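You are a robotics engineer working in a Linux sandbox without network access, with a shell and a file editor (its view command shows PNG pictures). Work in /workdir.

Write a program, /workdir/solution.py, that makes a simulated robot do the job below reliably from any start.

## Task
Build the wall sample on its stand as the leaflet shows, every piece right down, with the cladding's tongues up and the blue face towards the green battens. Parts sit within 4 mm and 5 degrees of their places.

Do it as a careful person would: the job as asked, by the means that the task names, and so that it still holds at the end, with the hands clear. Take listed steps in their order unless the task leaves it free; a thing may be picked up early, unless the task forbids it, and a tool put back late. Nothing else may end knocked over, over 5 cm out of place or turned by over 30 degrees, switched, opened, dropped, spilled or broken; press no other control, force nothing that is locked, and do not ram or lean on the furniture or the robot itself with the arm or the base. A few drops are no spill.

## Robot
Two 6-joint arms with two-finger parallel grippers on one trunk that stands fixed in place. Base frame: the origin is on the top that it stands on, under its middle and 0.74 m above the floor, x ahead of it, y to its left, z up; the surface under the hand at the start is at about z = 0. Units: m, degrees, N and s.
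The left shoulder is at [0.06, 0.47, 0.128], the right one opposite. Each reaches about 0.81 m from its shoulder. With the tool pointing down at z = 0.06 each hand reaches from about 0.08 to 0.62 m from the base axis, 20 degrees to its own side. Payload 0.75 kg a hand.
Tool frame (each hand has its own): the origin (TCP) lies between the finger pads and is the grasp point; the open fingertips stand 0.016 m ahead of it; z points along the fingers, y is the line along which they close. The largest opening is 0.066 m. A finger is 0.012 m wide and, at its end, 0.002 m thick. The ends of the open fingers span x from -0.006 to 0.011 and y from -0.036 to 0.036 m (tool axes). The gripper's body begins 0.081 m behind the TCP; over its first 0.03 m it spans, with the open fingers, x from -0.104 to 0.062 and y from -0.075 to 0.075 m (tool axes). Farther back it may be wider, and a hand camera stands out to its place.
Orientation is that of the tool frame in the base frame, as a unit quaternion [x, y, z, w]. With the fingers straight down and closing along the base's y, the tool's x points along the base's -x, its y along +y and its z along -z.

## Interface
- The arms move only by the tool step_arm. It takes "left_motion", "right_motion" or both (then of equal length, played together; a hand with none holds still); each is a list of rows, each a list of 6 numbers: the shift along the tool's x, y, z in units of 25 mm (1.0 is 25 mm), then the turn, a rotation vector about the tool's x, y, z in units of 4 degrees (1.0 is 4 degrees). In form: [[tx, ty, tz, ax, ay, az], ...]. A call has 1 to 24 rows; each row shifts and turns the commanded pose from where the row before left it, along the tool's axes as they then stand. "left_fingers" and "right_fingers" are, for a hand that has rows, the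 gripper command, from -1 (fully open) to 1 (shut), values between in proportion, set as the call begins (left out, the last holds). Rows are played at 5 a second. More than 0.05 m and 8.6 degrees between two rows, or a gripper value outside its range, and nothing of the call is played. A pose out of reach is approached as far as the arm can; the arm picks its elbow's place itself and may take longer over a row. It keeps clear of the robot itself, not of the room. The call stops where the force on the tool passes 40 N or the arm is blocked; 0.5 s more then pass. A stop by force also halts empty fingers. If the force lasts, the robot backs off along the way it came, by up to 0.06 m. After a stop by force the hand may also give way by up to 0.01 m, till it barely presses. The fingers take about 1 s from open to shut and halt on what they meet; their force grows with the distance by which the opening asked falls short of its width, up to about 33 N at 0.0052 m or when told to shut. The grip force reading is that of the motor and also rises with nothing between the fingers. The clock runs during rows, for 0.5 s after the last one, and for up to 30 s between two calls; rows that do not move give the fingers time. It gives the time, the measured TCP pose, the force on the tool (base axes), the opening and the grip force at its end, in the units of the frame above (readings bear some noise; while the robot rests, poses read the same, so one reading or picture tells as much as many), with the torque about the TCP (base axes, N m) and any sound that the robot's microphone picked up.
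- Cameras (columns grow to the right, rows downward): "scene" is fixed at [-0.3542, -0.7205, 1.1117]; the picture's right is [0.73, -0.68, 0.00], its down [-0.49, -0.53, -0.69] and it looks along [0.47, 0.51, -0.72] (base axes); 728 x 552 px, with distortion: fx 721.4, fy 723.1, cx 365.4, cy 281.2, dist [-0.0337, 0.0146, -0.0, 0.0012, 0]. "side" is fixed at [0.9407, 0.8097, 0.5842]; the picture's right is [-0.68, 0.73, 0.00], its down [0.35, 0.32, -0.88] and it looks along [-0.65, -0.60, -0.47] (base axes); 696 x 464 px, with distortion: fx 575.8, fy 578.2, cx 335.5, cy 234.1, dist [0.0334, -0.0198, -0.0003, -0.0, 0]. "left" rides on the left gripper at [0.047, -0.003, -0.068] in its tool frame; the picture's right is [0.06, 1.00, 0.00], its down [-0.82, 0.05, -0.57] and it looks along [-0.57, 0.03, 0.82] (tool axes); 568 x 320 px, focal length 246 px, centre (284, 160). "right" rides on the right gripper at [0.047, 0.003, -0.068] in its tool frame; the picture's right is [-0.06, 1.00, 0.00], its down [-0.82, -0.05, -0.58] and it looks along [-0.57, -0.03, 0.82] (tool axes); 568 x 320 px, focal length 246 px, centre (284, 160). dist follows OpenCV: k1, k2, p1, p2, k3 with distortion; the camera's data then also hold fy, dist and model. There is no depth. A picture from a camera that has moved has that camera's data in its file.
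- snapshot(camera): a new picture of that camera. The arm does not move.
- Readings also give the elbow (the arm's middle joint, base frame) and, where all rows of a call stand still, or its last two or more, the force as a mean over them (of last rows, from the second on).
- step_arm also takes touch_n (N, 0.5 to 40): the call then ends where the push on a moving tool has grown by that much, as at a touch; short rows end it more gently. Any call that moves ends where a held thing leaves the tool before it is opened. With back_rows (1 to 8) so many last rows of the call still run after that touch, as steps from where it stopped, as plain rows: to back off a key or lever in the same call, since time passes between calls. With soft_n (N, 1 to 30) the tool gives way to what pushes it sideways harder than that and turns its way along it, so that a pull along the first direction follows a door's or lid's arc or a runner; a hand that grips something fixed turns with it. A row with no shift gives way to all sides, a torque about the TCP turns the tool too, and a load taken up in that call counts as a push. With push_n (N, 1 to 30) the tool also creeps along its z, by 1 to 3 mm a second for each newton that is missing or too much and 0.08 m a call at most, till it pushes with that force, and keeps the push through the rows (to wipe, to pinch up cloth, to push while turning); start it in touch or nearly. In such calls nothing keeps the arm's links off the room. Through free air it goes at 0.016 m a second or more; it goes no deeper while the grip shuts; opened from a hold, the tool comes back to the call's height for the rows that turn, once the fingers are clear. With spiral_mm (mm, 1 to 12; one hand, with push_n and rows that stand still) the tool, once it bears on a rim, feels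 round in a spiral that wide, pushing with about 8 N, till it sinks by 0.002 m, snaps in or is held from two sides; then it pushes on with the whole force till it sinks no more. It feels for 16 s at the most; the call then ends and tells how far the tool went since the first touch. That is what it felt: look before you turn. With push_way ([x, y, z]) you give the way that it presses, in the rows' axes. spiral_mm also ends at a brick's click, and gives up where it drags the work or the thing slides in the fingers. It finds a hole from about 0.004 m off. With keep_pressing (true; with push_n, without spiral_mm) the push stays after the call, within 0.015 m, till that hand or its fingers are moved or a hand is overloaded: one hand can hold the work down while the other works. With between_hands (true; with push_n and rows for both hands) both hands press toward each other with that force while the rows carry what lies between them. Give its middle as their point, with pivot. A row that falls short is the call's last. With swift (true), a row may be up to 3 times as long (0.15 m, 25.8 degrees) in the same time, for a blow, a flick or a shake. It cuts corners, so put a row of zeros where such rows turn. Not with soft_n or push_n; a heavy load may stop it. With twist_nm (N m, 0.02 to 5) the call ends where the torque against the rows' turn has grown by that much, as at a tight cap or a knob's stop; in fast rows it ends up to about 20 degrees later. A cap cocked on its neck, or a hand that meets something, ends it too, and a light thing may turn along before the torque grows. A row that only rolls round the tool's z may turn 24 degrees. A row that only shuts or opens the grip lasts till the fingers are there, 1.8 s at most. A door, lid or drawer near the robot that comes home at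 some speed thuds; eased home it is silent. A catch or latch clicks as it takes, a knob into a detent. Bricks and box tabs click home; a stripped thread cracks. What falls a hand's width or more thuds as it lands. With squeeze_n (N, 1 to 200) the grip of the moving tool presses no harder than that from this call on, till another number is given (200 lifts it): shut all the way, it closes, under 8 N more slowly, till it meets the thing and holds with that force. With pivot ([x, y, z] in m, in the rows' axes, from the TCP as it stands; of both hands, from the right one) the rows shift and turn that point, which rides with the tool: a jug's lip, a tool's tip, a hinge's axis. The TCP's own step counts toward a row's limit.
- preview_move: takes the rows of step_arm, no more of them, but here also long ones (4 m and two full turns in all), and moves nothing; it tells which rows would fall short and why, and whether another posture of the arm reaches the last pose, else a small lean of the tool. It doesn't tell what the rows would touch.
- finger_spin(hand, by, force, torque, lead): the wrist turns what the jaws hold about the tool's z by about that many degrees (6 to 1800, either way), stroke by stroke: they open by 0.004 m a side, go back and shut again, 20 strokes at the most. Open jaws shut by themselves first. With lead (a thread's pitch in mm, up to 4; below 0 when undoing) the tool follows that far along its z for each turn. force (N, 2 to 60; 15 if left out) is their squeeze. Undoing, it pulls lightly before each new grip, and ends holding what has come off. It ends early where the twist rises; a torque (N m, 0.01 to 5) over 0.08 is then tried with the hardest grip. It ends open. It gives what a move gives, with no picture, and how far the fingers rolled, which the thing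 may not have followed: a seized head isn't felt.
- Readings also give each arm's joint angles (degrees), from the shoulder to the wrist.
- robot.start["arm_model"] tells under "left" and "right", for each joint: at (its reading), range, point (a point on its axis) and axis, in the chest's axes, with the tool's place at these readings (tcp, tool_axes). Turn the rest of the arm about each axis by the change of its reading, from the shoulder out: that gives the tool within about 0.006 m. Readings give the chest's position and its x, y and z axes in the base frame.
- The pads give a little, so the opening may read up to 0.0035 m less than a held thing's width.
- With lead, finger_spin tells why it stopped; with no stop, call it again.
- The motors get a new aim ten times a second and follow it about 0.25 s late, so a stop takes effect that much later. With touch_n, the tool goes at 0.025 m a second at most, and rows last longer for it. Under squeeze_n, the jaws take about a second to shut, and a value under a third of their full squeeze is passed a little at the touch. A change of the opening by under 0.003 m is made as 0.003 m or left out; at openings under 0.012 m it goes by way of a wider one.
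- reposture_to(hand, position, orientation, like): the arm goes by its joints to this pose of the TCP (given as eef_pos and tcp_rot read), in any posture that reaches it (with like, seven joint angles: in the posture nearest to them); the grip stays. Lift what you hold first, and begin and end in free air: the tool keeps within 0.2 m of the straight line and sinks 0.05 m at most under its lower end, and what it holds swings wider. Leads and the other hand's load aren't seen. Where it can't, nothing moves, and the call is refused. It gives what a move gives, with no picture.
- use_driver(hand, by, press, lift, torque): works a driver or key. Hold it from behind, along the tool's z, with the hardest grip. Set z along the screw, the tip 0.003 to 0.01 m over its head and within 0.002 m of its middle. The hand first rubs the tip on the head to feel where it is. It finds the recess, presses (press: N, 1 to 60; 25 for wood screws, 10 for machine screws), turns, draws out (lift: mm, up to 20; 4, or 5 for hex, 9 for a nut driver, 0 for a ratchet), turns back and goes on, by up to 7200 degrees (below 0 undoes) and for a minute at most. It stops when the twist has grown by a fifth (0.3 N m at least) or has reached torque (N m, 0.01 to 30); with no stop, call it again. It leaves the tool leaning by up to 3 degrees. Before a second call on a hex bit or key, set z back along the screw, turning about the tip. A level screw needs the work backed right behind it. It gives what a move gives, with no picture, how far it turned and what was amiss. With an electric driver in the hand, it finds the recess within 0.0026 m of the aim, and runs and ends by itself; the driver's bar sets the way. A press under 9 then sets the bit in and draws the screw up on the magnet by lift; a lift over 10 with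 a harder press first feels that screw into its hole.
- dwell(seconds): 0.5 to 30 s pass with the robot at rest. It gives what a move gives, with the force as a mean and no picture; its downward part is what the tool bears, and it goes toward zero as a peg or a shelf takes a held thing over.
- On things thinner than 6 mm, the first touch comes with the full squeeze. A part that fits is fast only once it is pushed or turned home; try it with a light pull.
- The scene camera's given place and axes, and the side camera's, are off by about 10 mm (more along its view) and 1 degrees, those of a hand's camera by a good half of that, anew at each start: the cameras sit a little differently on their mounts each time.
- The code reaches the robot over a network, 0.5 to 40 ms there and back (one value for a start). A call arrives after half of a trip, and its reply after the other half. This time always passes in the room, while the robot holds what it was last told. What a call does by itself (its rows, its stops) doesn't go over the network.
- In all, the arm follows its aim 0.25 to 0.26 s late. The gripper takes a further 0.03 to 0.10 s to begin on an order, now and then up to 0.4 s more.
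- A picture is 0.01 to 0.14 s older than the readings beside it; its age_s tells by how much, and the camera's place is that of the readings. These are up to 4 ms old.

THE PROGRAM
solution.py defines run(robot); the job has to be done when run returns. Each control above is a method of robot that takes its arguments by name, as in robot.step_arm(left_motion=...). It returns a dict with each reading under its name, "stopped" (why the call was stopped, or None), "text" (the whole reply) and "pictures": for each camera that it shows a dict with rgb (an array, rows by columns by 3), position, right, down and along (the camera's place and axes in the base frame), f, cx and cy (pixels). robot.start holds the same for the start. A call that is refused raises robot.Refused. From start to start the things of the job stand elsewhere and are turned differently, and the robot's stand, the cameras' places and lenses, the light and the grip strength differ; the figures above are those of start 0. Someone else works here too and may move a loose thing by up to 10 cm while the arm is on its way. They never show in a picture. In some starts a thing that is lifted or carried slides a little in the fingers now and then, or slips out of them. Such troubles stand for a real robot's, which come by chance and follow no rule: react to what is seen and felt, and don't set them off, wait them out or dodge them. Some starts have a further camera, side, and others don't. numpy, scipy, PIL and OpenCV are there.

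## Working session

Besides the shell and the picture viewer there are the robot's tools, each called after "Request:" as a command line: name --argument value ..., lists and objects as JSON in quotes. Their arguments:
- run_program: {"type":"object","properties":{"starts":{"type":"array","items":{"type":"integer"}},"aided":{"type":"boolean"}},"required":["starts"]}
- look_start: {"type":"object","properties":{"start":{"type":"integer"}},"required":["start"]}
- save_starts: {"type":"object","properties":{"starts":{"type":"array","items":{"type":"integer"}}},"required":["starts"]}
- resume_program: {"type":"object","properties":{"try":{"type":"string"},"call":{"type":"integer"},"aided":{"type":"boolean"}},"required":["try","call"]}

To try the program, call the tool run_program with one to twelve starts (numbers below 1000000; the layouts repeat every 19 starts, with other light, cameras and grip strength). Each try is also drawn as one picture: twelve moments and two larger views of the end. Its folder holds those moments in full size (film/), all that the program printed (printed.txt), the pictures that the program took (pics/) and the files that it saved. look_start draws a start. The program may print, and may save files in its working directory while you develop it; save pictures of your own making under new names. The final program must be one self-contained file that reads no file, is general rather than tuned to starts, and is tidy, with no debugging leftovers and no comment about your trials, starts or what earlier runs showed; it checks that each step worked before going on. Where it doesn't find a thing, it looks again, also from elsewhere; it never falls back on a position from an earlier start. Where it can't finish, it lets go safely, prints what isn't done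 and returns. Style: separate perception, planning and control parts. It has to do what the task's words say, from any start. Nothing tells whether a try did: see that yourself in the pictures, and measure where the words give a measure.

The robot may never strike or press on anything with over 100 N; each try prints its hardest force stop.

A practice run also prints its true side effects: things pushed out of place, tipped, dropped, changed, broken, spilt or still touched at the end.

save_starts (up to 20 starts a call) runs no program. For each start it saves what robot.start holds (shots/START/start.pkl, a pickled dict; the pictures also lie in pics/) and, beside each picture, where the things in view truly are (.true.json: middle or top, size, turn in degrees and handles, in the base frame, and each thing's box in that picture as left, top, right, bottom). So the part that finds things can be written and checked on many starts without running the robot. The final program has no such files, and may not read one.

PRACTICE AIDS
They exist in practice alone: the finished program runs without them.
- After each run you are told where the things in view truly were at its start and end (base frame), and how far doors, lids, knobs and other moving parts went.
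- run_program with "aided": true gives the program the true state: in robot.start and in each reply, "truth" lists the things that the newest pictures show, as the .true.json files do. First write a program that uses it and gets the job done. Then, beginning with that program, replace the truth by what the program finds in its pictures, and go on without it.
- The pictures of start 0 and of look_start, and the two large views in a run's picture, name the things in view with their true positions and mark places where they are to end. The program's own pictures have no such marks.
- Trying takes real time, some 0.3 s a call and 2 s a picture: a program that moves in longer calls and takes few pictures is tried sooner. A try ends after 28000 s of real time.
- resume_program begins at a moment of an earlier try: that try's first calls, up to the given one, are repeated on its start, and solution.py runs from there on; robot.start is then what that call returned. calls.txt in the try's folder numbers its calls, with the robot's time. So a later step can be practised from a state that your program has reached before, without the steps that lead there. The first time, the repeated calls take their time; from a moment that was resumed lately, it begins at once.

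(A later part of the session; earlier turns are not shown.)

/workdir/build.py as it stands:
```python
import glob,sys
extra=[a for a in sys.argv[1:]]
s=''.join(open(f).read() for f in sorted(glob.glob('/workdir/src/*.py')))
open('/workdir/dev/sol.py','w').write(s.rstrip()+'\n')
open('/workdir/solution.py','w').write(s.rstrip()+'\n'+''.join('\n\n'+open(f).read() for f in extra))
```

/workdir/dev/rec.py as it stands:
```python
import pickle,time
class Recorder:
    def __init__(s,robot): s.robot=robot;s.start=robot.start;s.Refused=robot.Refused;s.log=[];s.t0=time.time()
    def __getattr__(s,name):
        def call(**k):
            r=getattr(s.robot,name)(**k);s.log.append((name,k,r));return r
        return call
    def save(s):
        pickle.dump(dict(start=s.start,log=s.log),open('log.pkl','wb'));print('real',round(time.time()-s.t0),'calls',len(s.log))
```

View /workdir/tmp/a.png

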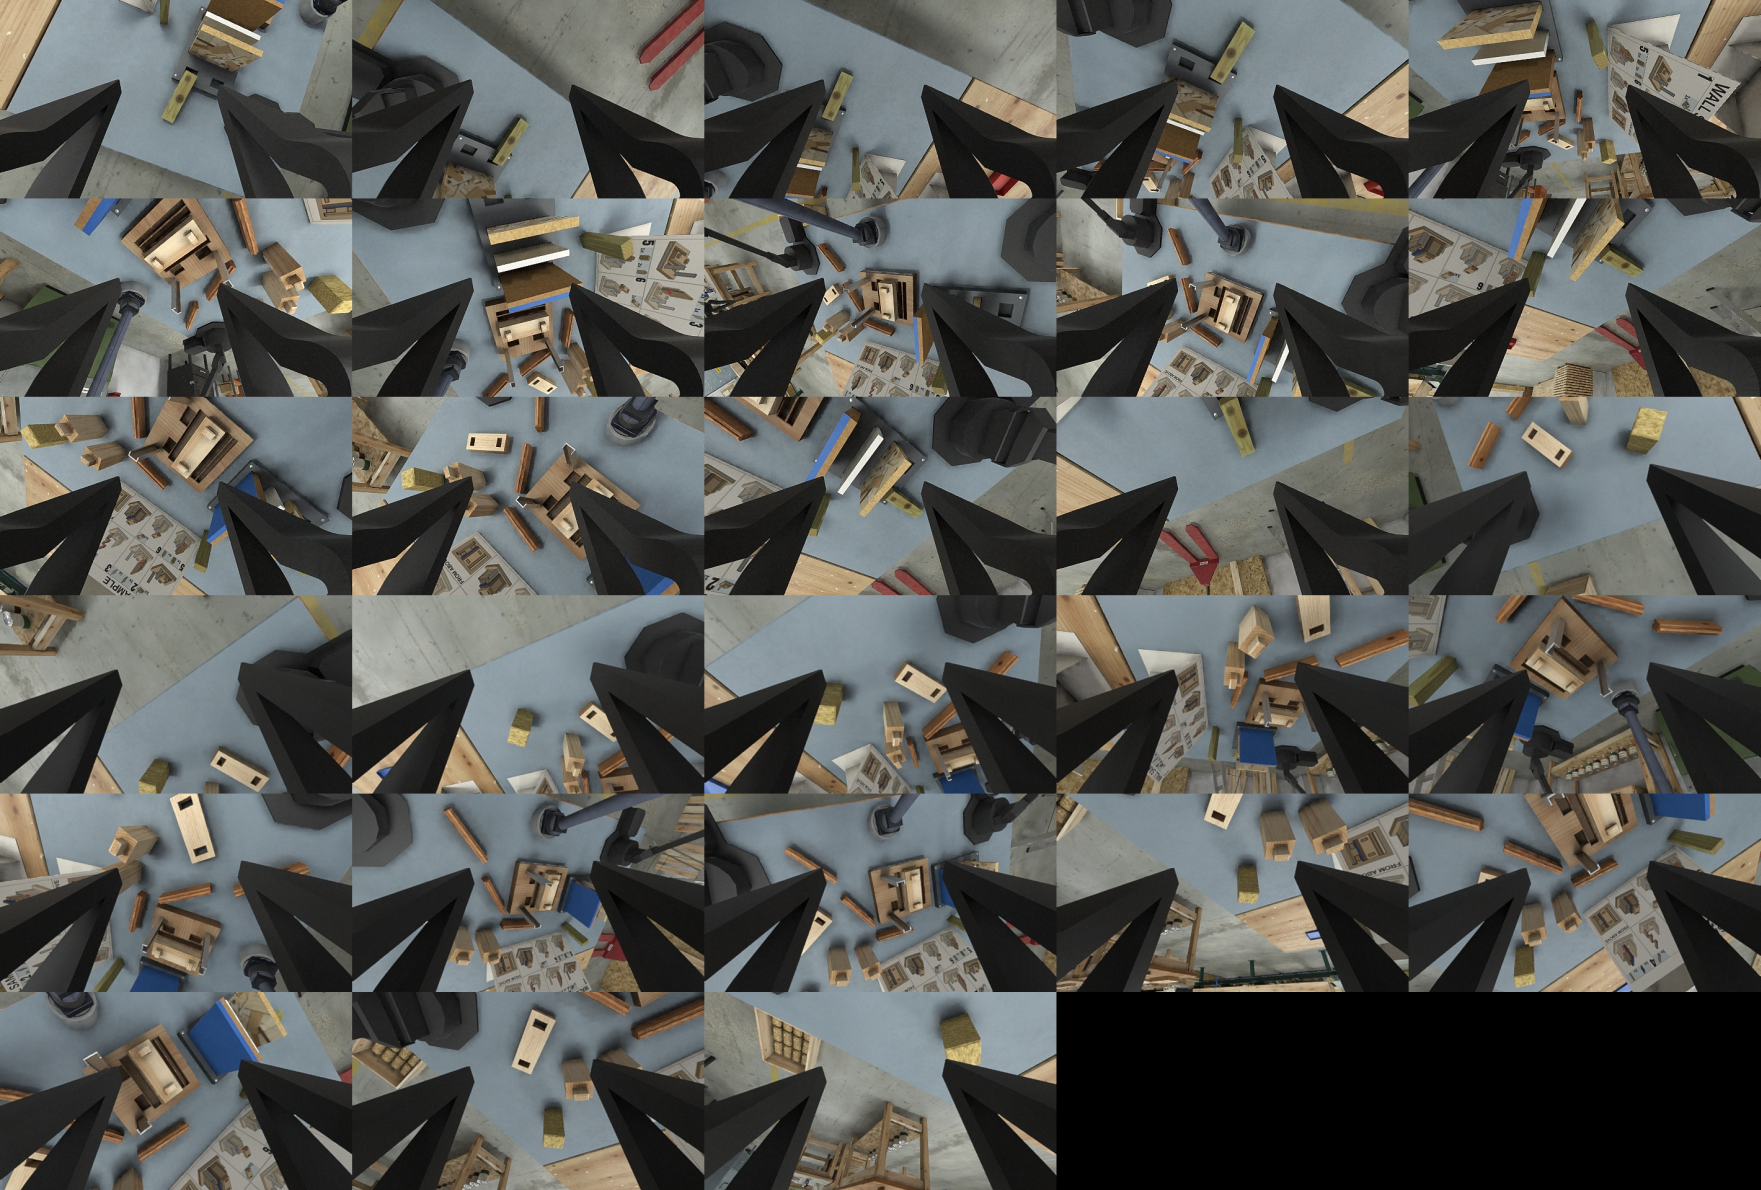

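Request:
run_program --starts '[1,2,4,5,6,8,9,10]' --aided true

```text
start 1: the program ran to its end; ended at 106 s after 64 calls; force stops 0; side effects: none; picture: runs/011_start1/film.png
truly, at the start (base frame, m): sample stand middle [0.208, -0.045, 0.079], turned 87.0 degrees; plasterboard piece middle [0.285, 0.17, 0.066], turned -90.0 degrees; strand board piece middle [0.285, 0.23, 0.085], turned -90.0 degrees; fibre board piece middle [0.285, 0.11, 0.092], turned -90.0 degrees; treated batten middle [0.105, 0.263, 0.019], turned -5.0 degrees; tenoned stud middle [0.388, -0.015, 0.074], turned -126.0 degrees; treated batten middle [0.314, 0.434, 0.079], turned -127.0 degrees; tenoned stud middle [0.448, -0.207, 0.074], turned -57.0 degrees; insulation block middle [0.484, -0.487, 0.06], turned 119.0 degrees; top plate middle [0.331, -0.417, 0.015], turned 171.0 degrees; cladding board middle [0.141, -0.233, 0.023], turned 88.0 degrees; cladding board middle [0.32, -0.229, 0.023], turned -107.0 degrees; cladding board middle [0.215, -0.467, 0.023], turned 177.0 degrees; leaflet middle [0.641, -0.088, 0.133], turned -89.0 degrees
truly, at the end (base frame, m): sample stand middle [0.208, -0.045, 0.079], turned 87.0 degrees; plasterboard piece middle [0.285, 0.17, 0.066], turned -90.0 degrees; strand board piece middle [0.285, 0.23, 0.085], turned -90.0 degrees; fibre board piece middle [0.285, 0.11, 0.092], turned -90.0 degrees; treated batten middle [0.105, 0.263, 0.019], turned -5.0 degrees; tenoned stud middle [0.388, -0.015, 0.074], turned -126.0 degrees; treated batten middle [0.314, 0.434, 0.079], turned -127.0 degrees; tenoned stud middle [0.448, -0.207, 0.074], turned -57.0 degrees; insulation block middle [0.484, -0.487, 0.06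], turned 119.0 degrees; top plate middle [0.331, -0.417, 0.015], turned 171.0 degrees; cladding board middle [0.141, -0.233, 0.023], turned 88.0 degrees; cladding board middle [0.32, -0.229, 0.023], turned -107.0 degrees; cladding board middle [0.215, -0.467, 0.023], turned 177.0 degrees
left rms [0.39 0.59 0.63 0.38 0.49 0.32] play [0.21 0.29 0.35 0.26 0.11 0.18]
right rms [0.4  0.59 0.67 0.46 0.4  0.43] play [0.08 0.23 0.25 0.24 0.06 0.19]
real 157 calls 64

start 2: the program ran to its end; ended at 105 s after 64 calls; force stops 0; side effects: none; picture: runs/011_start2/film.png
truly, at the start (base frame, m): sample stand middle [0.27, 0.135, 0.079], turned 168.0 degrees; plasterboard piece middle [0.285, 0.37, 0.066], turned -90.0 degrees; strand board piece middle [0.285, 0.42, 0.085], turned -90.0 degrees; fibre board piece middle [0.285, 0.31, 0.092], turned -90.0 degrees; treated batten middle [0.181, 0.578, 0.079], turned 36.0 degrees; tenoned stud middle [0.448, 0.066, 0.074], turned 107.0 degrees; treated batten middle [0.299, 0.591, 0.079], turned 32.0 degrees; tenoned stud middle [0.336, -0.264, 0.074], turned 89.0 degrees; insulation block middle [0.466, -0.174, 0.06], turned -141.0 degrees; top plate middle [0.089, -0.284, 0.015], turned 47.0 degrees; cladding board middle [0.199, -0.029, 0.023], turned -102.0 degrees; cladding board middle [0.377, -0.118, 0.023], turned -173.0 degrees; cladding board middle [0.194, -0.143, 0.023], turned -80.0 degrees
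truly, at the end (base frame, m): sample stand middle [0.27, 0.135, 0.079], turned 168.0 degrees; plasterboard piece middle [0.285, 0.37, 0.066], turned -90.0 degrees; strand board piece middle [0.285, 0.42, 0.085], turned -90.0 degrees; fibre board piece middle [0.285, 0.31, 0.092], turned -90.0 degrees; treated batten middle [0.181, 0.578, 0.079], turned 36.0 degrees; tenoned stud middle [0.448, 0.066, 0.074], turned 107.0 degrees; treated batten middle [0.299, 0.591, 0.079], turned 32.0 degrees; tenoned stud middle [0.336, -0.264, 0.074], turned 89.0 degrees; insulation block middle [0.466, -0.174, 0.06], turned -141.0 degrees; top plate middle [0.089, -0.284, 0.015], turned 47.0 degrees; cladding board middle [0.199, -0.029, 0.023], turned -102.0 degrees; cladding board middle [0.377, -0.118, 0.023], turned -173.0 degrees; cladding board middle [0.194, -0.143, 0.023], turned -80.0 degrees
left rms [0.52 0.56 0.63 0.43 0.4  0.56] play [0.13 0.27 0.23 0.22 0.2  0.31]
right rms [0.59 0.56 0.52 0.47 0.4  0.46] play [0.17 0.26 0.32 0.24 0.1  0.23]
real 152 calls 64

start 4: the program ran to its end; ended at 106 s after 64 calls; force stops 0; side effects: none; picture: runs/011_start4/film.png
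truly, at the start (base frame, m): sample stand middle [0.233, -0.078, 0.079], turned -105.0 degrees; plasterboard piece middle [0.285, 0.17, 0.066], turned -90.0 degrees; strand board piece middle [0.285, 0.23, 0.085], turned -90.0 degrees; fibre board piece middle [0.285, 0.11, 0.092], turned -90.0 degrees; treated batten middle [0.24, 0.295, 0.085], turned -90.0 degrees; tenoned stud middle [0.492, -0.184, 0.074], turned -62.0 degrees; treated batten middle [0.508, 0.227, 0.079], turned 56.0 degrees; tenoned stud middle [0.507, -0.349, 0.074], turned -66.0 degrees; insulation block middle [0.124, -0.274, 0.06], turned -116.0 degrees; top plate middle [0.219, -0.528, 0.015], turned -10.0 degrees; cladding board middle [0.349, -0.279, 0.023], turned -82.0 degrees; cladding board middle [0.348, -0.456, 0.023], turned -16.0 degrees; cladding board middle [0.322, -0.338, 0.023], turned -92.0 degrees; leaflet middle [0.662, -0.063, 0.133], turned -91.0 degrees
truly, at the end (base frame, m): sample stand middle [0.233, -0.078, 0.079], turned -105.0 degrees; plasterboard piece middle [0.285, 0.17, 0.066], turned -90.0 degrees; strand board piece middle [0.285, 0.23, 0.085], turned -90.0 degrees; fibre board piece middle [0.285, 0.11, 0.092], turned -90.0 degrees; treated batten middle [0.24, 0.295, 0.085], turned -90.0 degrees; tenoned stud middle [0.492, -0.184, 0.074], turned -62.0 degrees; treated batten middle [0.508, 0.227, 0.079], turned 56.0 degrees; tenoned stud middle [0.507, -0.349, 0.074], turned -66.0 degrees; insulation block middle [0.124, -0.274, 0.06], turned -116.0 degrees; top plate middle [0.219, -0.528, 0.015], turned -10.0 degrees; cladding board middle [0.349, -0.279, 0.023], turned -82.0 degrees; cladding board middle [0.348, -0.456, 0.023], turned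 -16.0 degrees; cladding board middle [0.322, -0.338, 0.023], turned -92.0 degrees
left rms [0.38 0.52 0.37 0.59 0.34 0.43] play [0.13 0.29 0.34 0.25 0.13 0.24]
right rms [0.56 0.52 0.52 0.48 0.47 0.46] play [0.14 0.25 0.3  0.24 0.09 0.24]
real 154 calls 64

start 5: the program ran to its end; ended at 105 s after 64 calls; force stops 0; side effects: none; picture: runs/011_start5/film.png
truly, at the start (base frame, m): sample stand middle [0.232, 0.126, 0.079], turned -71.0 degrees; plasterboard piece middle [0.285, 0.37, 0.066], turned -90.0 degrees; strand board piece middle [0.285, 0.42, 0.085], turned -90.0 degrees; fibre board piece middle [0.285, 0.31, 0.092], turned -90.0 degrees; treated batten middle [0.32, 0.581, 0.079], turned -38.0 degrees; tenoned stud middle [0.423, 0.157, 0.074], turned 177.0 degrees; treated batten middle [0.505, 0.443, 0.079], turned -16.0 degrees; tenoned stud middle [0.417, -0.023, 0.074], turned 93.0 degrees; insulation block middle [0.516, -0.186, 0.06], turned -86.0 degrees; top plate middle [0.186, -0.285, 0.015], turned -152.0 degrees; cladding board middle [0.225, -0.053, 0.023], turned -90.0 degrees; cladding board middle [0.321, -0.098, 0.023], turned -86.0 degrees; cladding board middle [0.192, -0.143, 0.023], turned -85.0 degrees; leaflet middle [0.612, 0.161, 0.133], turned -104.0 degrees
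truly, at the end (base frame, m): sample stand middle [0.232, 0.126, 0.079], turned -71.0 degrees; plasterboard piece middle [0.285, 0.37, 0.066], turned -90.0 degrees; strand board piece middle [0.285, 0.42, 0.085], turned -90.0 degrees; fibre board piece middle [0.285, 0.31, 0.092], turned -90.0 degrees; treated batten middle [0.32, 0.581, 0.079], turned -38.0 degrees; tenoned stud middle [0.423, 0.157, 0.074], turned 177.0 degrees; treated batten middle [0.505, 0.443, 0.079], turned -16.0 degrees; tenoned stud middle [0.417, -0.023, 0.074], turned 93.0 degrees; insulation block middle [0.516, -0.186, 0.06], turned -86.0 degrees; top plate middle [0.186, -0.285, 0.015], turned -152.0 degrees; cladding board middle [0.225, -0.053, 0.023], turned -90.0 degrees; cladding board middle [0.321, -0.098, 0.023], turned -86.0 degrees; cladding board middle [0.192, -0.143, 0.023], turned -85.0 degrees
left rms [0.35 0.6  0.37 0.34 0.37 0.51] play [0.11 0.23 0.27 0.16 0.12 0.21]
right rms [0.37 0.64 0.58 0.45 0.4  0.38] play [0.15 0.26 0.36 0.25 0.08 0.22]
real 159 calls 64

start 6: the program ran to its end; ended at 104 s after 64 calls; force stops 0; side effects: none; picture: runs/011_start6/film.png
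truly, at the start (base frame, m): sample stand middle [0.197, 0.149, 0.079], turned 92.0 degrees; plasterboard piece middle [0.285, 0.37, 0.066], turned -90.0 degrees; strand board piece middle [0.285, 0.42, 0.085], turned -90.0 degrees; fibre board piece middle [0.285, 0.31, 0.092], turned -90.0 degrees; treated batten middle [0.243, 0.554, 0.079], turned -137.0 degrees; tenoned stud middle [0.539, -0.15, 0.074], turned 137.0 degrees; treated batten middle [0.427, 0.575, 0.079], turned 62.0 degrees; tenoned stud middle [0.432, -0.202, 0.074], turned 173.0 degrees; insulation block middle [0.175, -0.369, 0.06], turned 28.0 degrees; top plate middle [0.306, -0.175, 0.015], turned 17.0 degrees; cladding board middle [0.167, -0.032, 0.023], turned -99.0 degrees; cladding board middle [0.192, -0.199, 0.023], turned 161.0 degrees; cladding board middle [0.463, 0.113, 0.023], turned 155.0 degrees
truly, at the end (base frame, m): sample stand middle [0.197, 0.149, 0.079], turned 92.0 degrees; plasterboard piece middle [0.285, 0.37, 0.066], turned -90.0 degrees; strand board piece middle [0.285, 0.42, 0.085], turned -90.0 degrees; fibre board piece middle [0.285, 0.31, 0.092], turned -90.0 degrees; treated batten middle [0.243, 0.554, 0.079], turned -137.0 degrees; tenoned stud middle [0.539, -0.15, 0.074], turned 137.0 degrees; treated batten middle [0.427, 0.575, 0.079], turned 62.0 degrees; tenoned stud middle [0.432, -0.202, 0.074], turned 173.0 degrees; insulation block middle [0.175, -0.369, 0.06], turned 28.0 degrees; top plate middle [0.306, -0.175, 0.015], turned 17.0 degrees; cladding board middle [0.167, -0.032, 0.023], turned -99.0 degrees; cladding board middle [0.192, -0.199, 0.023], turned 161.0 degrees; cladding board middle [0.463, 0.113, 0.023], turned 155.0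 degrees
left rms [0.59 0.49 0.49 0.48 0.46 0.54] play [0.21 0.25 0.35 0.24 0.05 0.21]
right rms [0.72 0.57 0.6  0.5  0.54 0.48] play [0.15 0.19 0.26 0.2  0.09 0.27]
real 153 calls 64

start 8: the program ran to its end; ended at 106 s after 64 calls; force stops 0; side effects: none; picture: runs/011_start8/film.png
truly, at the start (base frame, m): sample stand middle [0.32, 0.017, 0.079], turned 82.0 degrees; plasterboard piece middle [0.285, 0.27, 0.066], turned -90.0 degrees; strand board piece middle [0.285, 0.33, 0.085], turned -90.0 degrees; fibre board piece middle [0.285, 0.21, 0.092], turned -90.0 degrees; treated batten middle [0.236, 0.623, 0.013], turned 100.0 degrees; tenoned stud middle [0.306, -0.353, 0.074], turned 163.0 degrees; treated batten middle [0.409, 0.374, 0.079], turned -1.0 degrees; tenoned stud middle [0.388, -0.189, 0.074], turned 136.0 degrees; insulation block middle [0.547, -0.332, 0.06], turned 141.0 degrees; top plate middle [0.082, -0.287, 0.015], turned -116.0 degrees; cladding board middle [0.245, -0.147, 0.023], turned -95.0 degrees; cladding board middle [0.256, -0.201, 0.023], turned -82.0 degrees; cladding board middle [0.469, -0.069, 0.023], turned -179.0 degrees; leaflet middle [0.619, 0.02, 0.133], turned -94.0 degrees
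truly, at the end (base frame, m): sample stand middle [0.32, 0.017, 0.079], turned 82.0 degrees; plasterboard piece middle [0.285, 0.27, 0.066], turned -90.0 degrees; strand board piece middle [0.285, 0.33, 0.085], turned -90.0 degrees; fibre board piece middle [0.285, 0.21, 0.092], turned -90.0 degrees; treated batten middle [0.236, 0.623, 0.013], turned 100.0 degrees; tenoned stud middle [0.306, -0.353, 0.074], turned 163.0 degrees; treated batten middle [0.409, 0.374, 0.079], turned -1.0 degrees; tenoned stud middle [0.388, -0.189, 0.074], turned 136.0 degrees; insulation block middle [0.547, -0.332, 0.06], turned 141.0 degrees; top plate middle [0.082, -0.287, 0.015], turned -116.0 degrees; cladding board middle [0.245, -0.147, 0.023], turned -95.0 degrees; cladding board middle [0.256, -0.201, 0.023], turned -82.0 degrees; cladding board middle [0.469, -0.069, 0.023], turned -179.0 degrees
left rms [0.62 0.49 0.43 0.53 0.39 0.37] play [0.13 0.27 0.33 0.24 0.08 0.16]
right rms [0.35 0.55 0.47 0.39 0.29 0.4 ] play [0.12 0.33 0.46 0.24 0.1  0.17]
real 159 calls 64

start 9: the program ran to its end; ended at 107 s after 64 calls; force stops 0; side effects: none; picture: runs/011_start9/film.png
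truly, at the start (base frame, m): sample stand middle [0.253, 0.017, 0.079], turned -81.0 degrees; plasterboard piece middle [0.285, 0.27, 0.066], turned -90.0 degrees; strand board piece middle [0.285, 0.33, 0.085], turned -90.0 degrees; fibre board piece middle [0.285, 0.21, 0.092], turned -90.0 degrees; treated batten middle [0.301, 0.528, 0.079], turned -13.0 degrees; tenoned stud middle [0.491, 0.044, 0.074], turned 16.0 degrees; treated batten middle [0.51, 0.223, 0.079], turned -79.0 degrees; tenoned stud middle [0.143, -0.295, 0.074], turned 121.0 degrees; insulation block middle [0.359, -0.45, 0.06], turned -32.0 degrees; top plate middle [0.445, -0.196, 0.015], turned -66.0 degrees; cladding board middle [0.249, -0.16, 0.023], turned -104.0 degrees; cladding board middle [0.435, -0.316, 0.023], turned 81.0 degrees; cladding board middle [0.213, -0.488, 0.023], turned -14.0 degrees; leaflet middle [0.662, 0.029, 0.133], turned -90.0 degrees
truly, at the end (base frame, m): sample stand middle [0.253, 0.017, 0.079], turned -81.0 degrees; plasterboard piece middle [0.285, 0.27, 0.066], turned -90.0 degrees; strand board piece middle [0.285, 0.33, 0.085], turned -90.0 degrees; fibre board piece middle [0.285, 0.21, 0.092], turned -90.0 degrees; treated batten middle [0.301, 0.528, 0.079], turned -13.0 degrees; tenoned stud middle [0.491, 0.044, 0.074], turned 16.0 degrees; treated batten middle [0.51, 0.223, 0.079], turned -79.0 degrees; tenoned stud middle [0.143, -0.295, 0.074], turned 121.0 degrees; insulation block middle [0.359, -0.45, 0.06], turned -32.0 degrees; top plate middle [0.445, -0.196, 0.015], turned -66.0 degrees; cladding board middle [0.249, -0.16, 0.023], turned -104.0 degrees; cladding board middle [0.435, -0.316, 0.023], turned 81.0 degrees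; cladding board middle [0.213, -0.488, 0.023], turned -14.0 degrees
left rms [0.49 0.63 0.52 0.48 0.35 0.48] play [0.2  0.29 0.42 0.2  0.06 0.16]
right rms [0.53 0.58 0.71 0.44 0.58 0.4 ] play [0.21 0.18 0.21 0.23 0.07 0.18]
real 168 calls 64

start 10: the program ran to its end; ended at 106 s after 64 calls; force stops 0; side effects: none; picture: runs/011_start10/film.png
truly, at the start (base frame, m): sample stand middle [0.275, 0.048, 0.079], turned -83.0 degrees; plasterboard piece middle [0.285, 0.27, 0.066], turned -90.0 degrees; strand board piece middle [0.285, 0.33, 0.085], turned -90.0 degrees; fibre board piece middle [0.285, 0.21, 0.092], turned -90.0 degrees; treated batten middle [0.24, 0.395, 0.085], turned -90.0 degrees; tenoned stud middle [0.494, 0.116, 0.074], turned -148.0 degrees; treated batten middle [0.456, 0.23, 0.079], turned 156.0 degrees; tenoned stud middle [0.48, -0.033, 0.074], turned -29.0 degrees; insulation block middle [0.357, -0.388, 0.06], turned -106.0 degrees; top plate middle [0.208, -0.429, 0.015], turned -178.0 degrees; cladding board middle [0.26, -0.157, 0.023], turned 72.0 degrees; cladding board middle [0.488, -0.185, 0.023], turned -97.0 degrees; cladding board middle [0.176, -0.288, 0.023], turned 77.0 degrees; leaflet middle [0.655, 0.077, 0.133], turned -89.0 degrees
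truly, at the end (base frame, m): sample stand middle [0.275, 0.048, 0.079], turned -83.0 degrees; plasterboard piece middle [0.285, 0.27, 0.066], turned -90.0 degrees; strand board piece middle [0.285, 0.33, 0.085], turned -90.0 degrees; fibre board piece middle [0.285, 0.21, 0.092], turned -90.0 degrees; treated batten middle [0.24, 0.395, 0.085], turned -90.0 degrees; tenoned stud middle [0.494, 0.116, 0.074], turned -148.0 degrees; treated batten middle [0.456, 0.23, 0.079], turned 156.0 degrees; tenoned stud middle [0.48, -0.033, 0.074], turned -29.0 degrees; insulation block middle [0.357, -0.388, 0.06], turned -106.0 degrees; top plate middle [0.208, -0.429, 0.015], turned -178.0 degrees; cladding board middle [0.26, -0.157, 0.023], turned 72.0 degrees; cladding board middle [0.488, -0.185, 0.023], turned -97.0 degrees; cladding board middle [0.176, -0.288, 0.023], turned 77.0 degrees
left rms [0.57 0.59 0.6  0.53 0.33 0.33] play [0.16 0.32 0.49 0.31 0.06 0.23]
right rms [0.34 0.66 0.71 0.41 0.51 0.44] play [0.15 0.21 0.25 0.23 0.13 0.27]
real 154 calls 64
```

Request:
run_program --starts '[11,12,13,14,15,16,17,18]' --aided true

```text
start 11: the program ran to its end; ended at 106 s after 64 calls; force stops 0; side effects: none; picture: runs/012_start11/film.png
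truly, at the start (base frame, m): sample stand middle [0.195, -0.086, 0.079], turned -100.0 degrees; plasterboard piece middle [0.285, 0.17, 0.066], turned -90.0 degrees; strand board piece middle [0.285, 0.23, 0.085], turned -90.0 degrees; fibre board piece middle [0.285, 0.11, 0.092], turned -90.0 degrees; treated batten middle [0.222, 0.402, 0.079], turned -146.0 degrees; tenoned stud middle [0.611, -0.263, 0.074], turned -138.0 degrees; treated batten middle [0.457, 0.348, 0.079], turned -64.0 degrees; tenoned stud middle [0.452, 0.078, 0.074], turned -168.0 degrees; insulation block middle [0.286, -0.587, 0.06], turned 77.0 degrees; top plate middle [0.272, -0.374, 0.015], turned 180.0 degrees; cladding board middle [0.237, -0.246, 0.023], turned -86.0 degrees; cladding board middle [0.024, -0.285, 0.023], turned -2.0 degrees; cladding board middle [0.402, -0.291, 0.023], turned 133.0 degrees; leaflet middle [0.644, 0.039, 0.133], turned -95.0 degrees
truly, at the end (base frame, m): sample stand middle [0.195, -0.086, 0.079], turned -100.0 degrees; plasterboard piece middle [0.285, 0.17, 0.066], turned -90.0 degrees; strand board piece middle [0.285, 0.23, 0.085], turned -90.0 degrees; fibre board piece middle [0.285, 0.11, 0.092], turned -90.0 degrees; treated batten middle [0.222, 0.402, 0.079], turned -146.0 degrees; tenoned stud middle [0.611, -0.263, 0.074], turned -138.0 degrees; treated batten middle [0.457, 0.348, 0.079], turned -64.0 degrees; tenoned stud middle [0.452, 0.078, 0.074], turned -168.0 degrees; insulation block middle [0.286, -0.587, 0.06], turned 77.0 degrees; top plate middle [0.272, -0.374, 0.015], turned 180.0 degrees; cladding board middle [0.237, -0.246, 0.023], turned -86.0 degrees; cladding board middle [0.024, -0.285, 0.023], turned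 -2.0 degrees; cladding board middle [0.402, -0.291, 0.023], turned 133.0 degrees
left rms [0.5  0.58 0.6  0.44 0.39 0.49] play [0.11 0.25 0.38 0.24 0.07 0.26]
right rms [0.56 0.54 0.47 0.52 0.42 0.41] play [0.15 0.23 0.29 0.24 0.08 0.15]
real 113 calls 64

start 12: the program ran to its end; ended at 106 s after 64 calls; force stops 0; side effects: none; picture: runs/012_start12/film.png
truly, at the start (base frame, m): sample stand middle [0.251, 0.161, 0.079], turned -94.0 degrees; plasterboard piece middle [0.285, 0.37, 0.066], turned -90.0 degrees; strand board piece middle [0.285, 0.42, 0.085], turned -90.0 degrees; fibre board piece middle [0.285, 0.31, 0.092], turned -90.0 degrees; treated batten middle [0.22, 0.583, 0.079], turned -37.0 degrees; tenoned stud middle [0.479, -0.057, 0.074], turned 63.0 degrees; treated batten middle [0.47, 0.486, 0.079], turned -21.0 degrees; tenoned stud middle [0.406, -0.168, 0.074], turned -89.0 degrees; insulation block middle [0.31, -0.251, 0.06], turned 60.0 degrees; top plate middle [0.148, -0.208, 0.015], turned -108.0 degrees; cladding board middle [0.433, 0.094, 0.023], turned 32.0 degrees; cladding board middle [0.502, -0.254, 0.023], turned -170.0 degrees; cladding board middle [0.256, -0.054, 0.023], turned -9.0 degrees
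truly, at the end (base frame, m): sample stand middle [0.251, 0.161, 0.079], turned -94.0 degrees; plasterboard piece middle [0.285, 0.37, 0.066], turned -90.0 degrees; strand board piece middle [0.285, 0.42, 0.085], turned -90.0 degrees; fibre board piece middle [0.285, 0.31, 0.092], turned -90.0 degrees; treated batten middle [0.22, 0.583, 0.079], turned -37.0 degrees; tenoned stud middle [0.479, -0.057, 0.074], turned 63.0 degrees; treated batten middle [0.47, 0.486, 0.079], turned -21.0 degrees; tenoned stud middle [0.406, -0.168, 0.074], turned -89.0 degrees; insulation block middle [0.31, -0.251, 0.06], turned 60.0 degrees; top plate middle [0.148, -0.208, 0.015], turned -108.0 degrees; cladding board middle [0.433, 0.094, 0.023], turned 32.0 degrees; cladding board middle [0.502, -0.254, 0.023], turned -170.0 degrees; cladding board middle [0.256, -0.054, 0.023], turned -9.0 degrees
left rms [0.33 0.62 0.54 0.37 0.36 0.42] play [0.16 0.27 0.33 0.19 0.13 0.2 ]
right rms [0.45 0.56 0.38 0.37 0.31 0.32] play [0.17 0.27 0.43 0.21 0.06 0.27]
real 121 calls 64

start 13: the program ran to its end; ended at 107 s after 64 calls; force stops 0; side effects: none; picture: runs/012_start13/film.png
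truly, at the start (base frame, m): sample stand middle [0.314, -0.078, 0.079], turned -90.0 degrees; plasterboard piece middle [0.285, 0.17, 0.066], turned -90.0 degrees; strand board piece middle [0.285, 0.23, 0.085], turned -90.0 degrees; fibre board piece middle [0.285, 0.11, 0.092], turned -90.0 degrees; treated batten middle [0.093, 0.346, 0.079], turned -13.0 degrees; tenoned stud middle [0.486, 0.071, 0.074], turned -6.0 degrees; treated batten middle [0.33, 0.379, 0.079], turned -166.0 degrees; tenoned stud middle [0.237, -0.369, 0.029], turned 80.0 degrees; insulation block middle [0.448, -0.463, 0.06], turned 169.0 degrees; top plate middle [0.393, -0.345, 0.015], turned -63.0 degrees; cladding board middle [0.171, -0.319, 0.023], turned 130.0 degrees; cladding board middle [0.118, -0.116, 0.023], turned 180.0 degrees; cladding board middle [0.42, -0.569, 0.023], turned 97.0 degrees; leaflet middle [0.655, -0.079, 0.133], turned -90.0 degrees
truly, at the end (base frame, m): sample stand middle [0.314, -0.078, 0.079], turned -90.0 degrees; plasterboard piece middle [0.285, 0.17, 0.066], turned -90.0 degrees; strand board piece middle [0.285, 0.23, 0.085], turned -90.0 degrees; fibre board piece middle [0.285, 0.11, 0.092], turned -90.0 degrees; treated batten middle [0.093, 0.346, 0.079], turned -13.0 degrees; tenoned stud middle [0.486, 0.071, 0.074], turned -6.0 degrees; treated batten middle [0.33, 0.379, 0.079], turned -166.0 degrees; tenoned stud middle [0.237, -0.369, 0.029], turned 80.0 degrees; insulation block middle [0.448, -0.463, 0.06], turned 169.0 degrees; top plate middle [0.393, -0.345, 0.015], turned -63.0 degrees; cladding board middle [0.171, -0.319, 0.023], turned 130.0 degrees; cladding board middle [0.118, -0.116, 0.023], turned 180.0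 degrees; cladding board middle [0.42, -0.569, 0.023], turned 97.0 degrees
left rms [0.7  0.51 0.65 0.56 0.44 0.49] play [0.14 0.19 0.34 0.26 0.08 0.22]
right rms [0.3  0.53 0.61 0.36 0.47 0.38] play [0.18 0.26 0.36 0.21 0.16 0.14]
real 116 calls 64

start 14: the program ran to its end; ended at 107 s after 64 calls; force stops 0; side effects: none; picture: runs/012_start14/film.png
truly, at the start (base frame, m): sample stand middle [0.189, 0.074, 0.079], turned -4.0 degrees; plasterboard piece middle [0.285, 0.27, 0.066], turned -90.0 degrees; strand board piece middle [0.285, 0.33, 0.085], turned -90.0 degrees; fibre board piece middle [0.285, 0.21, 0.092], turned -90.0 degrees; treated batten middle [0.007, 0.339, 0.079], turned 120.0 degrees; tenoned stud middle [0.362, -0.043, 0.074], turned -171.0 degrees; treated batten middle [0.33, 0.395, 0.085], turned -90.0 degrees; tenoned stud middle [0.506, -0.365, 0.074], turned -99.0 degrees; insulation block middle [0.465, -0.175, 0.06], turned 1.0 degrees; top plate middle [0.29, -0.461, 0.015], turned -129.0 degrees; cladding board middle [0.234, -0.121, 0.023], turned -72.0 degrees; cladding board middle [0.322, -0.286, 0.023], turned -167.0 degrees; cladding board middle [0.025, -0.207, 0.023], turned 5.0 degrees; leaflet middle [0.641, 0.089, 0.133], turned -88.0 degrees
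truly, at the end (base frame, m): sample stand middle [0.189, 0.074, 0.079], turned -4.0 degrees; plasterboard piece middle [0.285, 0.27, 0.066], turned -90.0 degrees; strand board piece middle [0.285, 0.33, 0.085], turned -90.0 degrees; fibre board piece middle [0.285, 0.21, 0.092], turned -90.0 degrees; treated batten middle [0.007, 0.339, 0.079], turned 120.0 degrees; tenoned stud middle [0.362, -0.043, 0.074], turned -171.0 degrees; treated batten middle [0.33, 0.395, 0.085], turned -90.0 degrees; tenoned stud middle [0.506, -0.365, 0.074], turned -99.0 degrees; insulation block middle [0.465, -0.175, 0.06], turned 1.0 degrees; top plate middle [0.29, -0.461, 0.015], turned -129.0 degrees; cladding board middle [0.234, -0.121, 0.023], turned -72.0 degrees; cladding board middle [0.322, -0.286, 0.023], turned -167.0 degrees; cladding board middle [0.025, -0.207, 0.023], turned 5.0 degrees
left rms [0.32 0.62 0.68 0.45 0.34 0.48] play [0.09 0.32 0.36 0.18 0.08 0.3 ]
right rms [0.36 0.66 0.83 0.49 0.54 0.45] play [0.22 0.15 0.19 0.22 0.1  0.19]
real 114 calls 64

start 15: the program ran to its end; ended at 104 s after 64 calls; force stops 0; side effects: none; picture: runs/012_start15/film.png
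truly, at the start (base frame, m): sample stand middle [0.287, 0.142, 0.079], turned 91.0 degrees; plasterboard piece middle [0.285, 0.37, 0.066], turned -90.0 degrees; strand board piece middle [0.285, 0.42, 0.085], turned -90.0 degrees; fibre board piece middle [0.285, 0.31, 0.092], turned -90.0 degrees; treated batten middle [0.193, 0.581, 0.079], turned -104.0 degrees; tenoned stud middle [0.387, -0.127, 0.074], turned 80.0 degrees; treated batten middle [0.434, 0.475, 0.079], turned 77.0 degrees; tenoned stud middle [0.475, -0.153, 0.074], turned 56.0 degrees; insulation block middle [0.4, -0.355, 0.06], turned 1.0 degrees; top plate middle [0.079, -0.275, 0.015], turned -10.0 degrees; cladding board middle [0.216, -0.261, 0.023], turned 41.0 degrees; cladding board middle [0.172, -0.036, 0.023], turned -90.0 degrees; cladding board middle [0.164, -0.096, 0.023], turned -103.0 degrees; leaflet middle [0.623, 0.246, 0.133], turned -78.0 degrees
truly, at the end (base frame, m): sample stand middle [0.287, 0.142, 0.079], turned 91.0 degrees; plasterboard piece middle [0.285, 0.37, 0.066], turned -90.0 degrees; strand board piece middle [0.285, 0.42, 0.085], turned -90.0 degrees; fibre board piece middle [0.285, 0.31, 0.092], turned -90.0 degrees; treated batten middle [0.193, 0.581, 0.079], turned -104.0 degrees; tenoned stud middle [0.387, -0.127, 0.074], turned 80.0 degrees; treated batten middle [0.434, 0.475, 0.079], turned 77.0 degrees; tenoned stud middle [0.475, -0.153, 0.074], turned 56.0 degrees; insulation block middle [0.4, -0.355, 0.06], turned 1.0 degrees; top plate middle [0.079, -0.275, 0.015], turned -10.0 degrees; cladding board middle [0.216, -0.261, 0.023], turned 41.0 degrees; cladding board middle [0.172, -0.036, 0.023], turned -90.0 degrees; cladding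 board middle [0.164, -0.096, 0.023], turned -103.0 degrees
left rms [0.47 0.56 0.4  0.54 0.26 0.45] play [0.17 0.29 0.46 0.21 0.08 0.2 ]
right rms [0.61 0.7  0.72 0.53 0.61 0.41] play [0.14 0.22 0.26 0.24 0.1  0.21]
real 121 calls 64

start 16: the program ran to its end; ended at 107 s after 64 calls; force stops 0; side effects: none; picture: runs/012_start16/film.png
truly, at the start (base frame, m): sample stand middle [0.196, -0.022, 0.079], turned -76.0 degrees; plasterboard piece middle [0.285, 0.22, 0.066], turned -90.0 degrees; strand board piece middle [0.285, 0.28, 0.085], turned -90.0 degrees; fibre board piece middle [0.285, 0.16, 0.092], turned -90.0 degrees; treated batten middle [0.175, 0.327, 0.079], turned 4.0 degrees; tenoned stud middle [0.105, -0.272, 0.074], turned 51.0 degrees; treated batten middle [0.42, 0.33, 0.079], turned -19.0 degrees; tenoned stud middle [0.473, -0.072, 0.074], turned 9.0 degrees; insulation block middle [0.304, -0.319, 0.06], turned -82.0 degrees; top plate middle [0.279, -0.455, 0.015], turned 147.0 degrees; cladding board middle [0.249, -0.195, 0.023], turned -97.0 degrees; cladding board middle [0.24, -0.251, 0.023], turned -96.0 degrees; cladding board middle [0.411, -0.271, 0.023], turned -167.0 degrees; leaflet middle [0.651, -0.159, 0.133], turned -91.0 degrees
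truly, at the end (base frame, m): sample stand middle [0.196, -0.022, 0.079], turned -76.0 degrees; plasterboard piece middle [0.285, 0.22, 0.066], turned -90.0 degrees; strand board piece middle [0.285, 0.28, 0.085], turned -90.0 degrees; fibre board piece middle [0.285, 0.16, 0.092], turned -90.0 degrees; treated batten middle [0.175, 0.327, 0.079], turned 4.0 degrees; tenoned stud middle [0.105, -0.272, 0.074], turned 51.0 degrees; treated batten middle [0.42, 0.33, 0.079], turned -19.0 degrees; tenoned stud middle [0.473, -0.072, 0.074], turned 9.0 degrees; insulation block middle [0.304, -0.319, 0.06], turned -82.0 degrees; top plate middle [0.279, -0.455, 0.015], turned 147.0 degrees; cladding board middle [0.249, -0.195, 0.023], turned -97.0 degrees; cladding board middle [0.24, -0.251, 0.023], turned -96.0 degrees; cladding board middle [0.411, -0.271, 0.023], turned -167.0 degrees
left rms [0.31 0.66 0.69 0.4  0.46 0.38] play [0.19 0.24 0.28 0.2  0.13 0.21]
right rms [0.45 0.59 0.44 0.53 0.33 0.45] play [0.18 0.28 0.28 0.24 0.08 0.22]
real 117 calls 64

start 17: the program ran to its end; ended at 103 s after 64 calls; force stops 0; side effects: none; picture: runs/012_start17/film.png
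truly, at the start (base frame, m): sample stand middle [0.328, 0.149, 0.079], turned -157.0 degrees; plasterboard piece middle [0.285, 0.37, 0.066], turned -90.0 degrees; strand board piece middle [0.285, 0.42, 0.085], turned -90.0 degrees; fibre board piece middle [0.285, 0.31, 0.092], turned -90.0 degrees; treated batten middle [0.307, 0.624, 0.079], turned 68.0 degrees; tenoned stud middle [0.375, -0.063, 0.074], turned 83.0 degrees; treated batten middle [0.485, 0.522, 0.079], turned 19.0 degrees; tenoned stud middle [0.086, -0.168, 0.074], turned 111.0 degrees; insulation block middle [0.371, -0.275, 0.06], turned -47.0 degrees; top plate middle [0.192, -0.293, 0.015], turned 135.0 degrees; cladding board middle [0.501, -0.153, 0.023], turned 180.0 degrees; cladding board middle [0.154, -0.077, 0.023], turned -68.0 degrees; cladding board middle [0.341, -0.163, 0.023], turned -72.0 degrees
truly, at the end (base frame, m): sample stand middle [0.328, 0.149, 0.079], turned -157.0 degrees; plasterboard piece middle [0.285, 0.37, 0.066], turned -90.0 degrees; strand board piece middle [0.285, 0.42, 0.085], turned -90.0 degrees; fibre board piece middle [0.285, 0.31, 0.092], turned -90.0 degrees; treated batten middle [0.307, 0.624, 0.079], turned 68.0 degrees; tenoned stud middle [0.375, -0.063, 0.074], turned 83.0 degrees; treated batten middle [0.485, 0.522, 0.079], turned 19.0 degrees; tenoned stud middle [0.086, -0.168, 0.074], turned 111.0 degrees; insulation block middle [0.371, -0.275, 0.06], turned -47.0 degrees; top plate middle [0.192, -0.293, 0.015], turned 135.0 degrees; cladding board middle [0.501, -0.153, 0.023], turned 180.0 degrees; cladding board middle [0.154, -0.077, 0.023], turned -68.0 degrees; cladding board middle [0.341, -0.163, 0.023], turned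 -72.0 degrees
left rms [0.53 0.62 0.59 0.48 0.37 0.25] play [0.16 0.27 0.38 0.26 0.1  0.25]
right rms [0.46 0.61 0.73 0.47 0.44 0.33] play [0.11 0.27 0.22 0.32 0.06 0.2 ]
real 112 calls 64

start 18: the program ran to its end; ended at 104 s after 64 calls; force stops 0; side effects: none; picture: runs/012_start18/film.png
truly, at the start (base frame, m): sample stand middle [0.214, -0.058, 0.079], turned -7.0 degrees; plasterboard piece middle [0.285, 0.17, 0.066], turned -90.0 degrees; strand board piece middle [0.285, 0.23, 0.085], turned -90.0 degrees; fibre board piece middle [0.285, 0.11, 0.092], turned -90.0 degrees; treated batten middle [0.108, 0.323, 0.079], turned -104.0 degrees; tenoned stud middle [0.255, -0.23, 0.074], turned 90.0 degrees; treated batten middle [0.46, 0.286, 0.079], turned -119.0 degrees; tenoned stud middle [0.235, -0.409, 0.074], turned -176.0 degrees; insulation block middle [0.334, -0.421, 0.06], turned 112.0 degrees; top plate middle [0.23, -0.59, 0.015], turned -29.0 degrees; cladding board middle [0.479, -0.295, 0.023], turned -8.0 degrees; cladding board middle [0.416, -0.005, 0.023], turned 177.0 degrees; cladding board middle [0.357, -0.332, 0.023], turned 78.0 degrees
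truly, at the end (base frame, m): sample stand middle [0.214, -0.058, 0.079], turned -7.0 degrees; plasterboard piece middle [0.285, 0.17, 0.066], turned -90.0 degrees; strand board piece middle [0.285, 0.23, 0.085], turned -90.0 degrees; fibre board piece middle [0.285, 0.11, 0.092], turned -90.0 degrees; treated batten middle [0.108, 0.323, 0.079], turned -104.0 degrees; tenoned stud middle [0.255, -0.23, 0.074], turned 90.0 degrees; treated batten middle [0.46, 0.286, 0.079], turned -119.0 degrees; tenoned stud middle [0.235, -0.409, 0.074], turned -176.0 degrees; insulation block middle [0.334, -0.421, 0.06], turned 112.0 degrees; top plate middle [0.23, -0.59, 0.015], turned -29.0 degrees; cladding board middle [0.479, -0.295, 0.023], turned -8.0 degrees; cladding board middle [0.416, -0.005, 0.023], turned 177.0 degrees; cladding board middle [0.357, -0.332, 0.023], turned 78.0 degrees
left rms [0.43 0.51 0.43 0.41 0.31 0.39] play [0.08 0.28 0.33 0.24 0.11 0.12]
right rms [0.62 0.53 0.51 0.56 0.37 0.46] play [0.2  0.27 0.26 0.23 0.15 0.28]
real 113 calls 64
```

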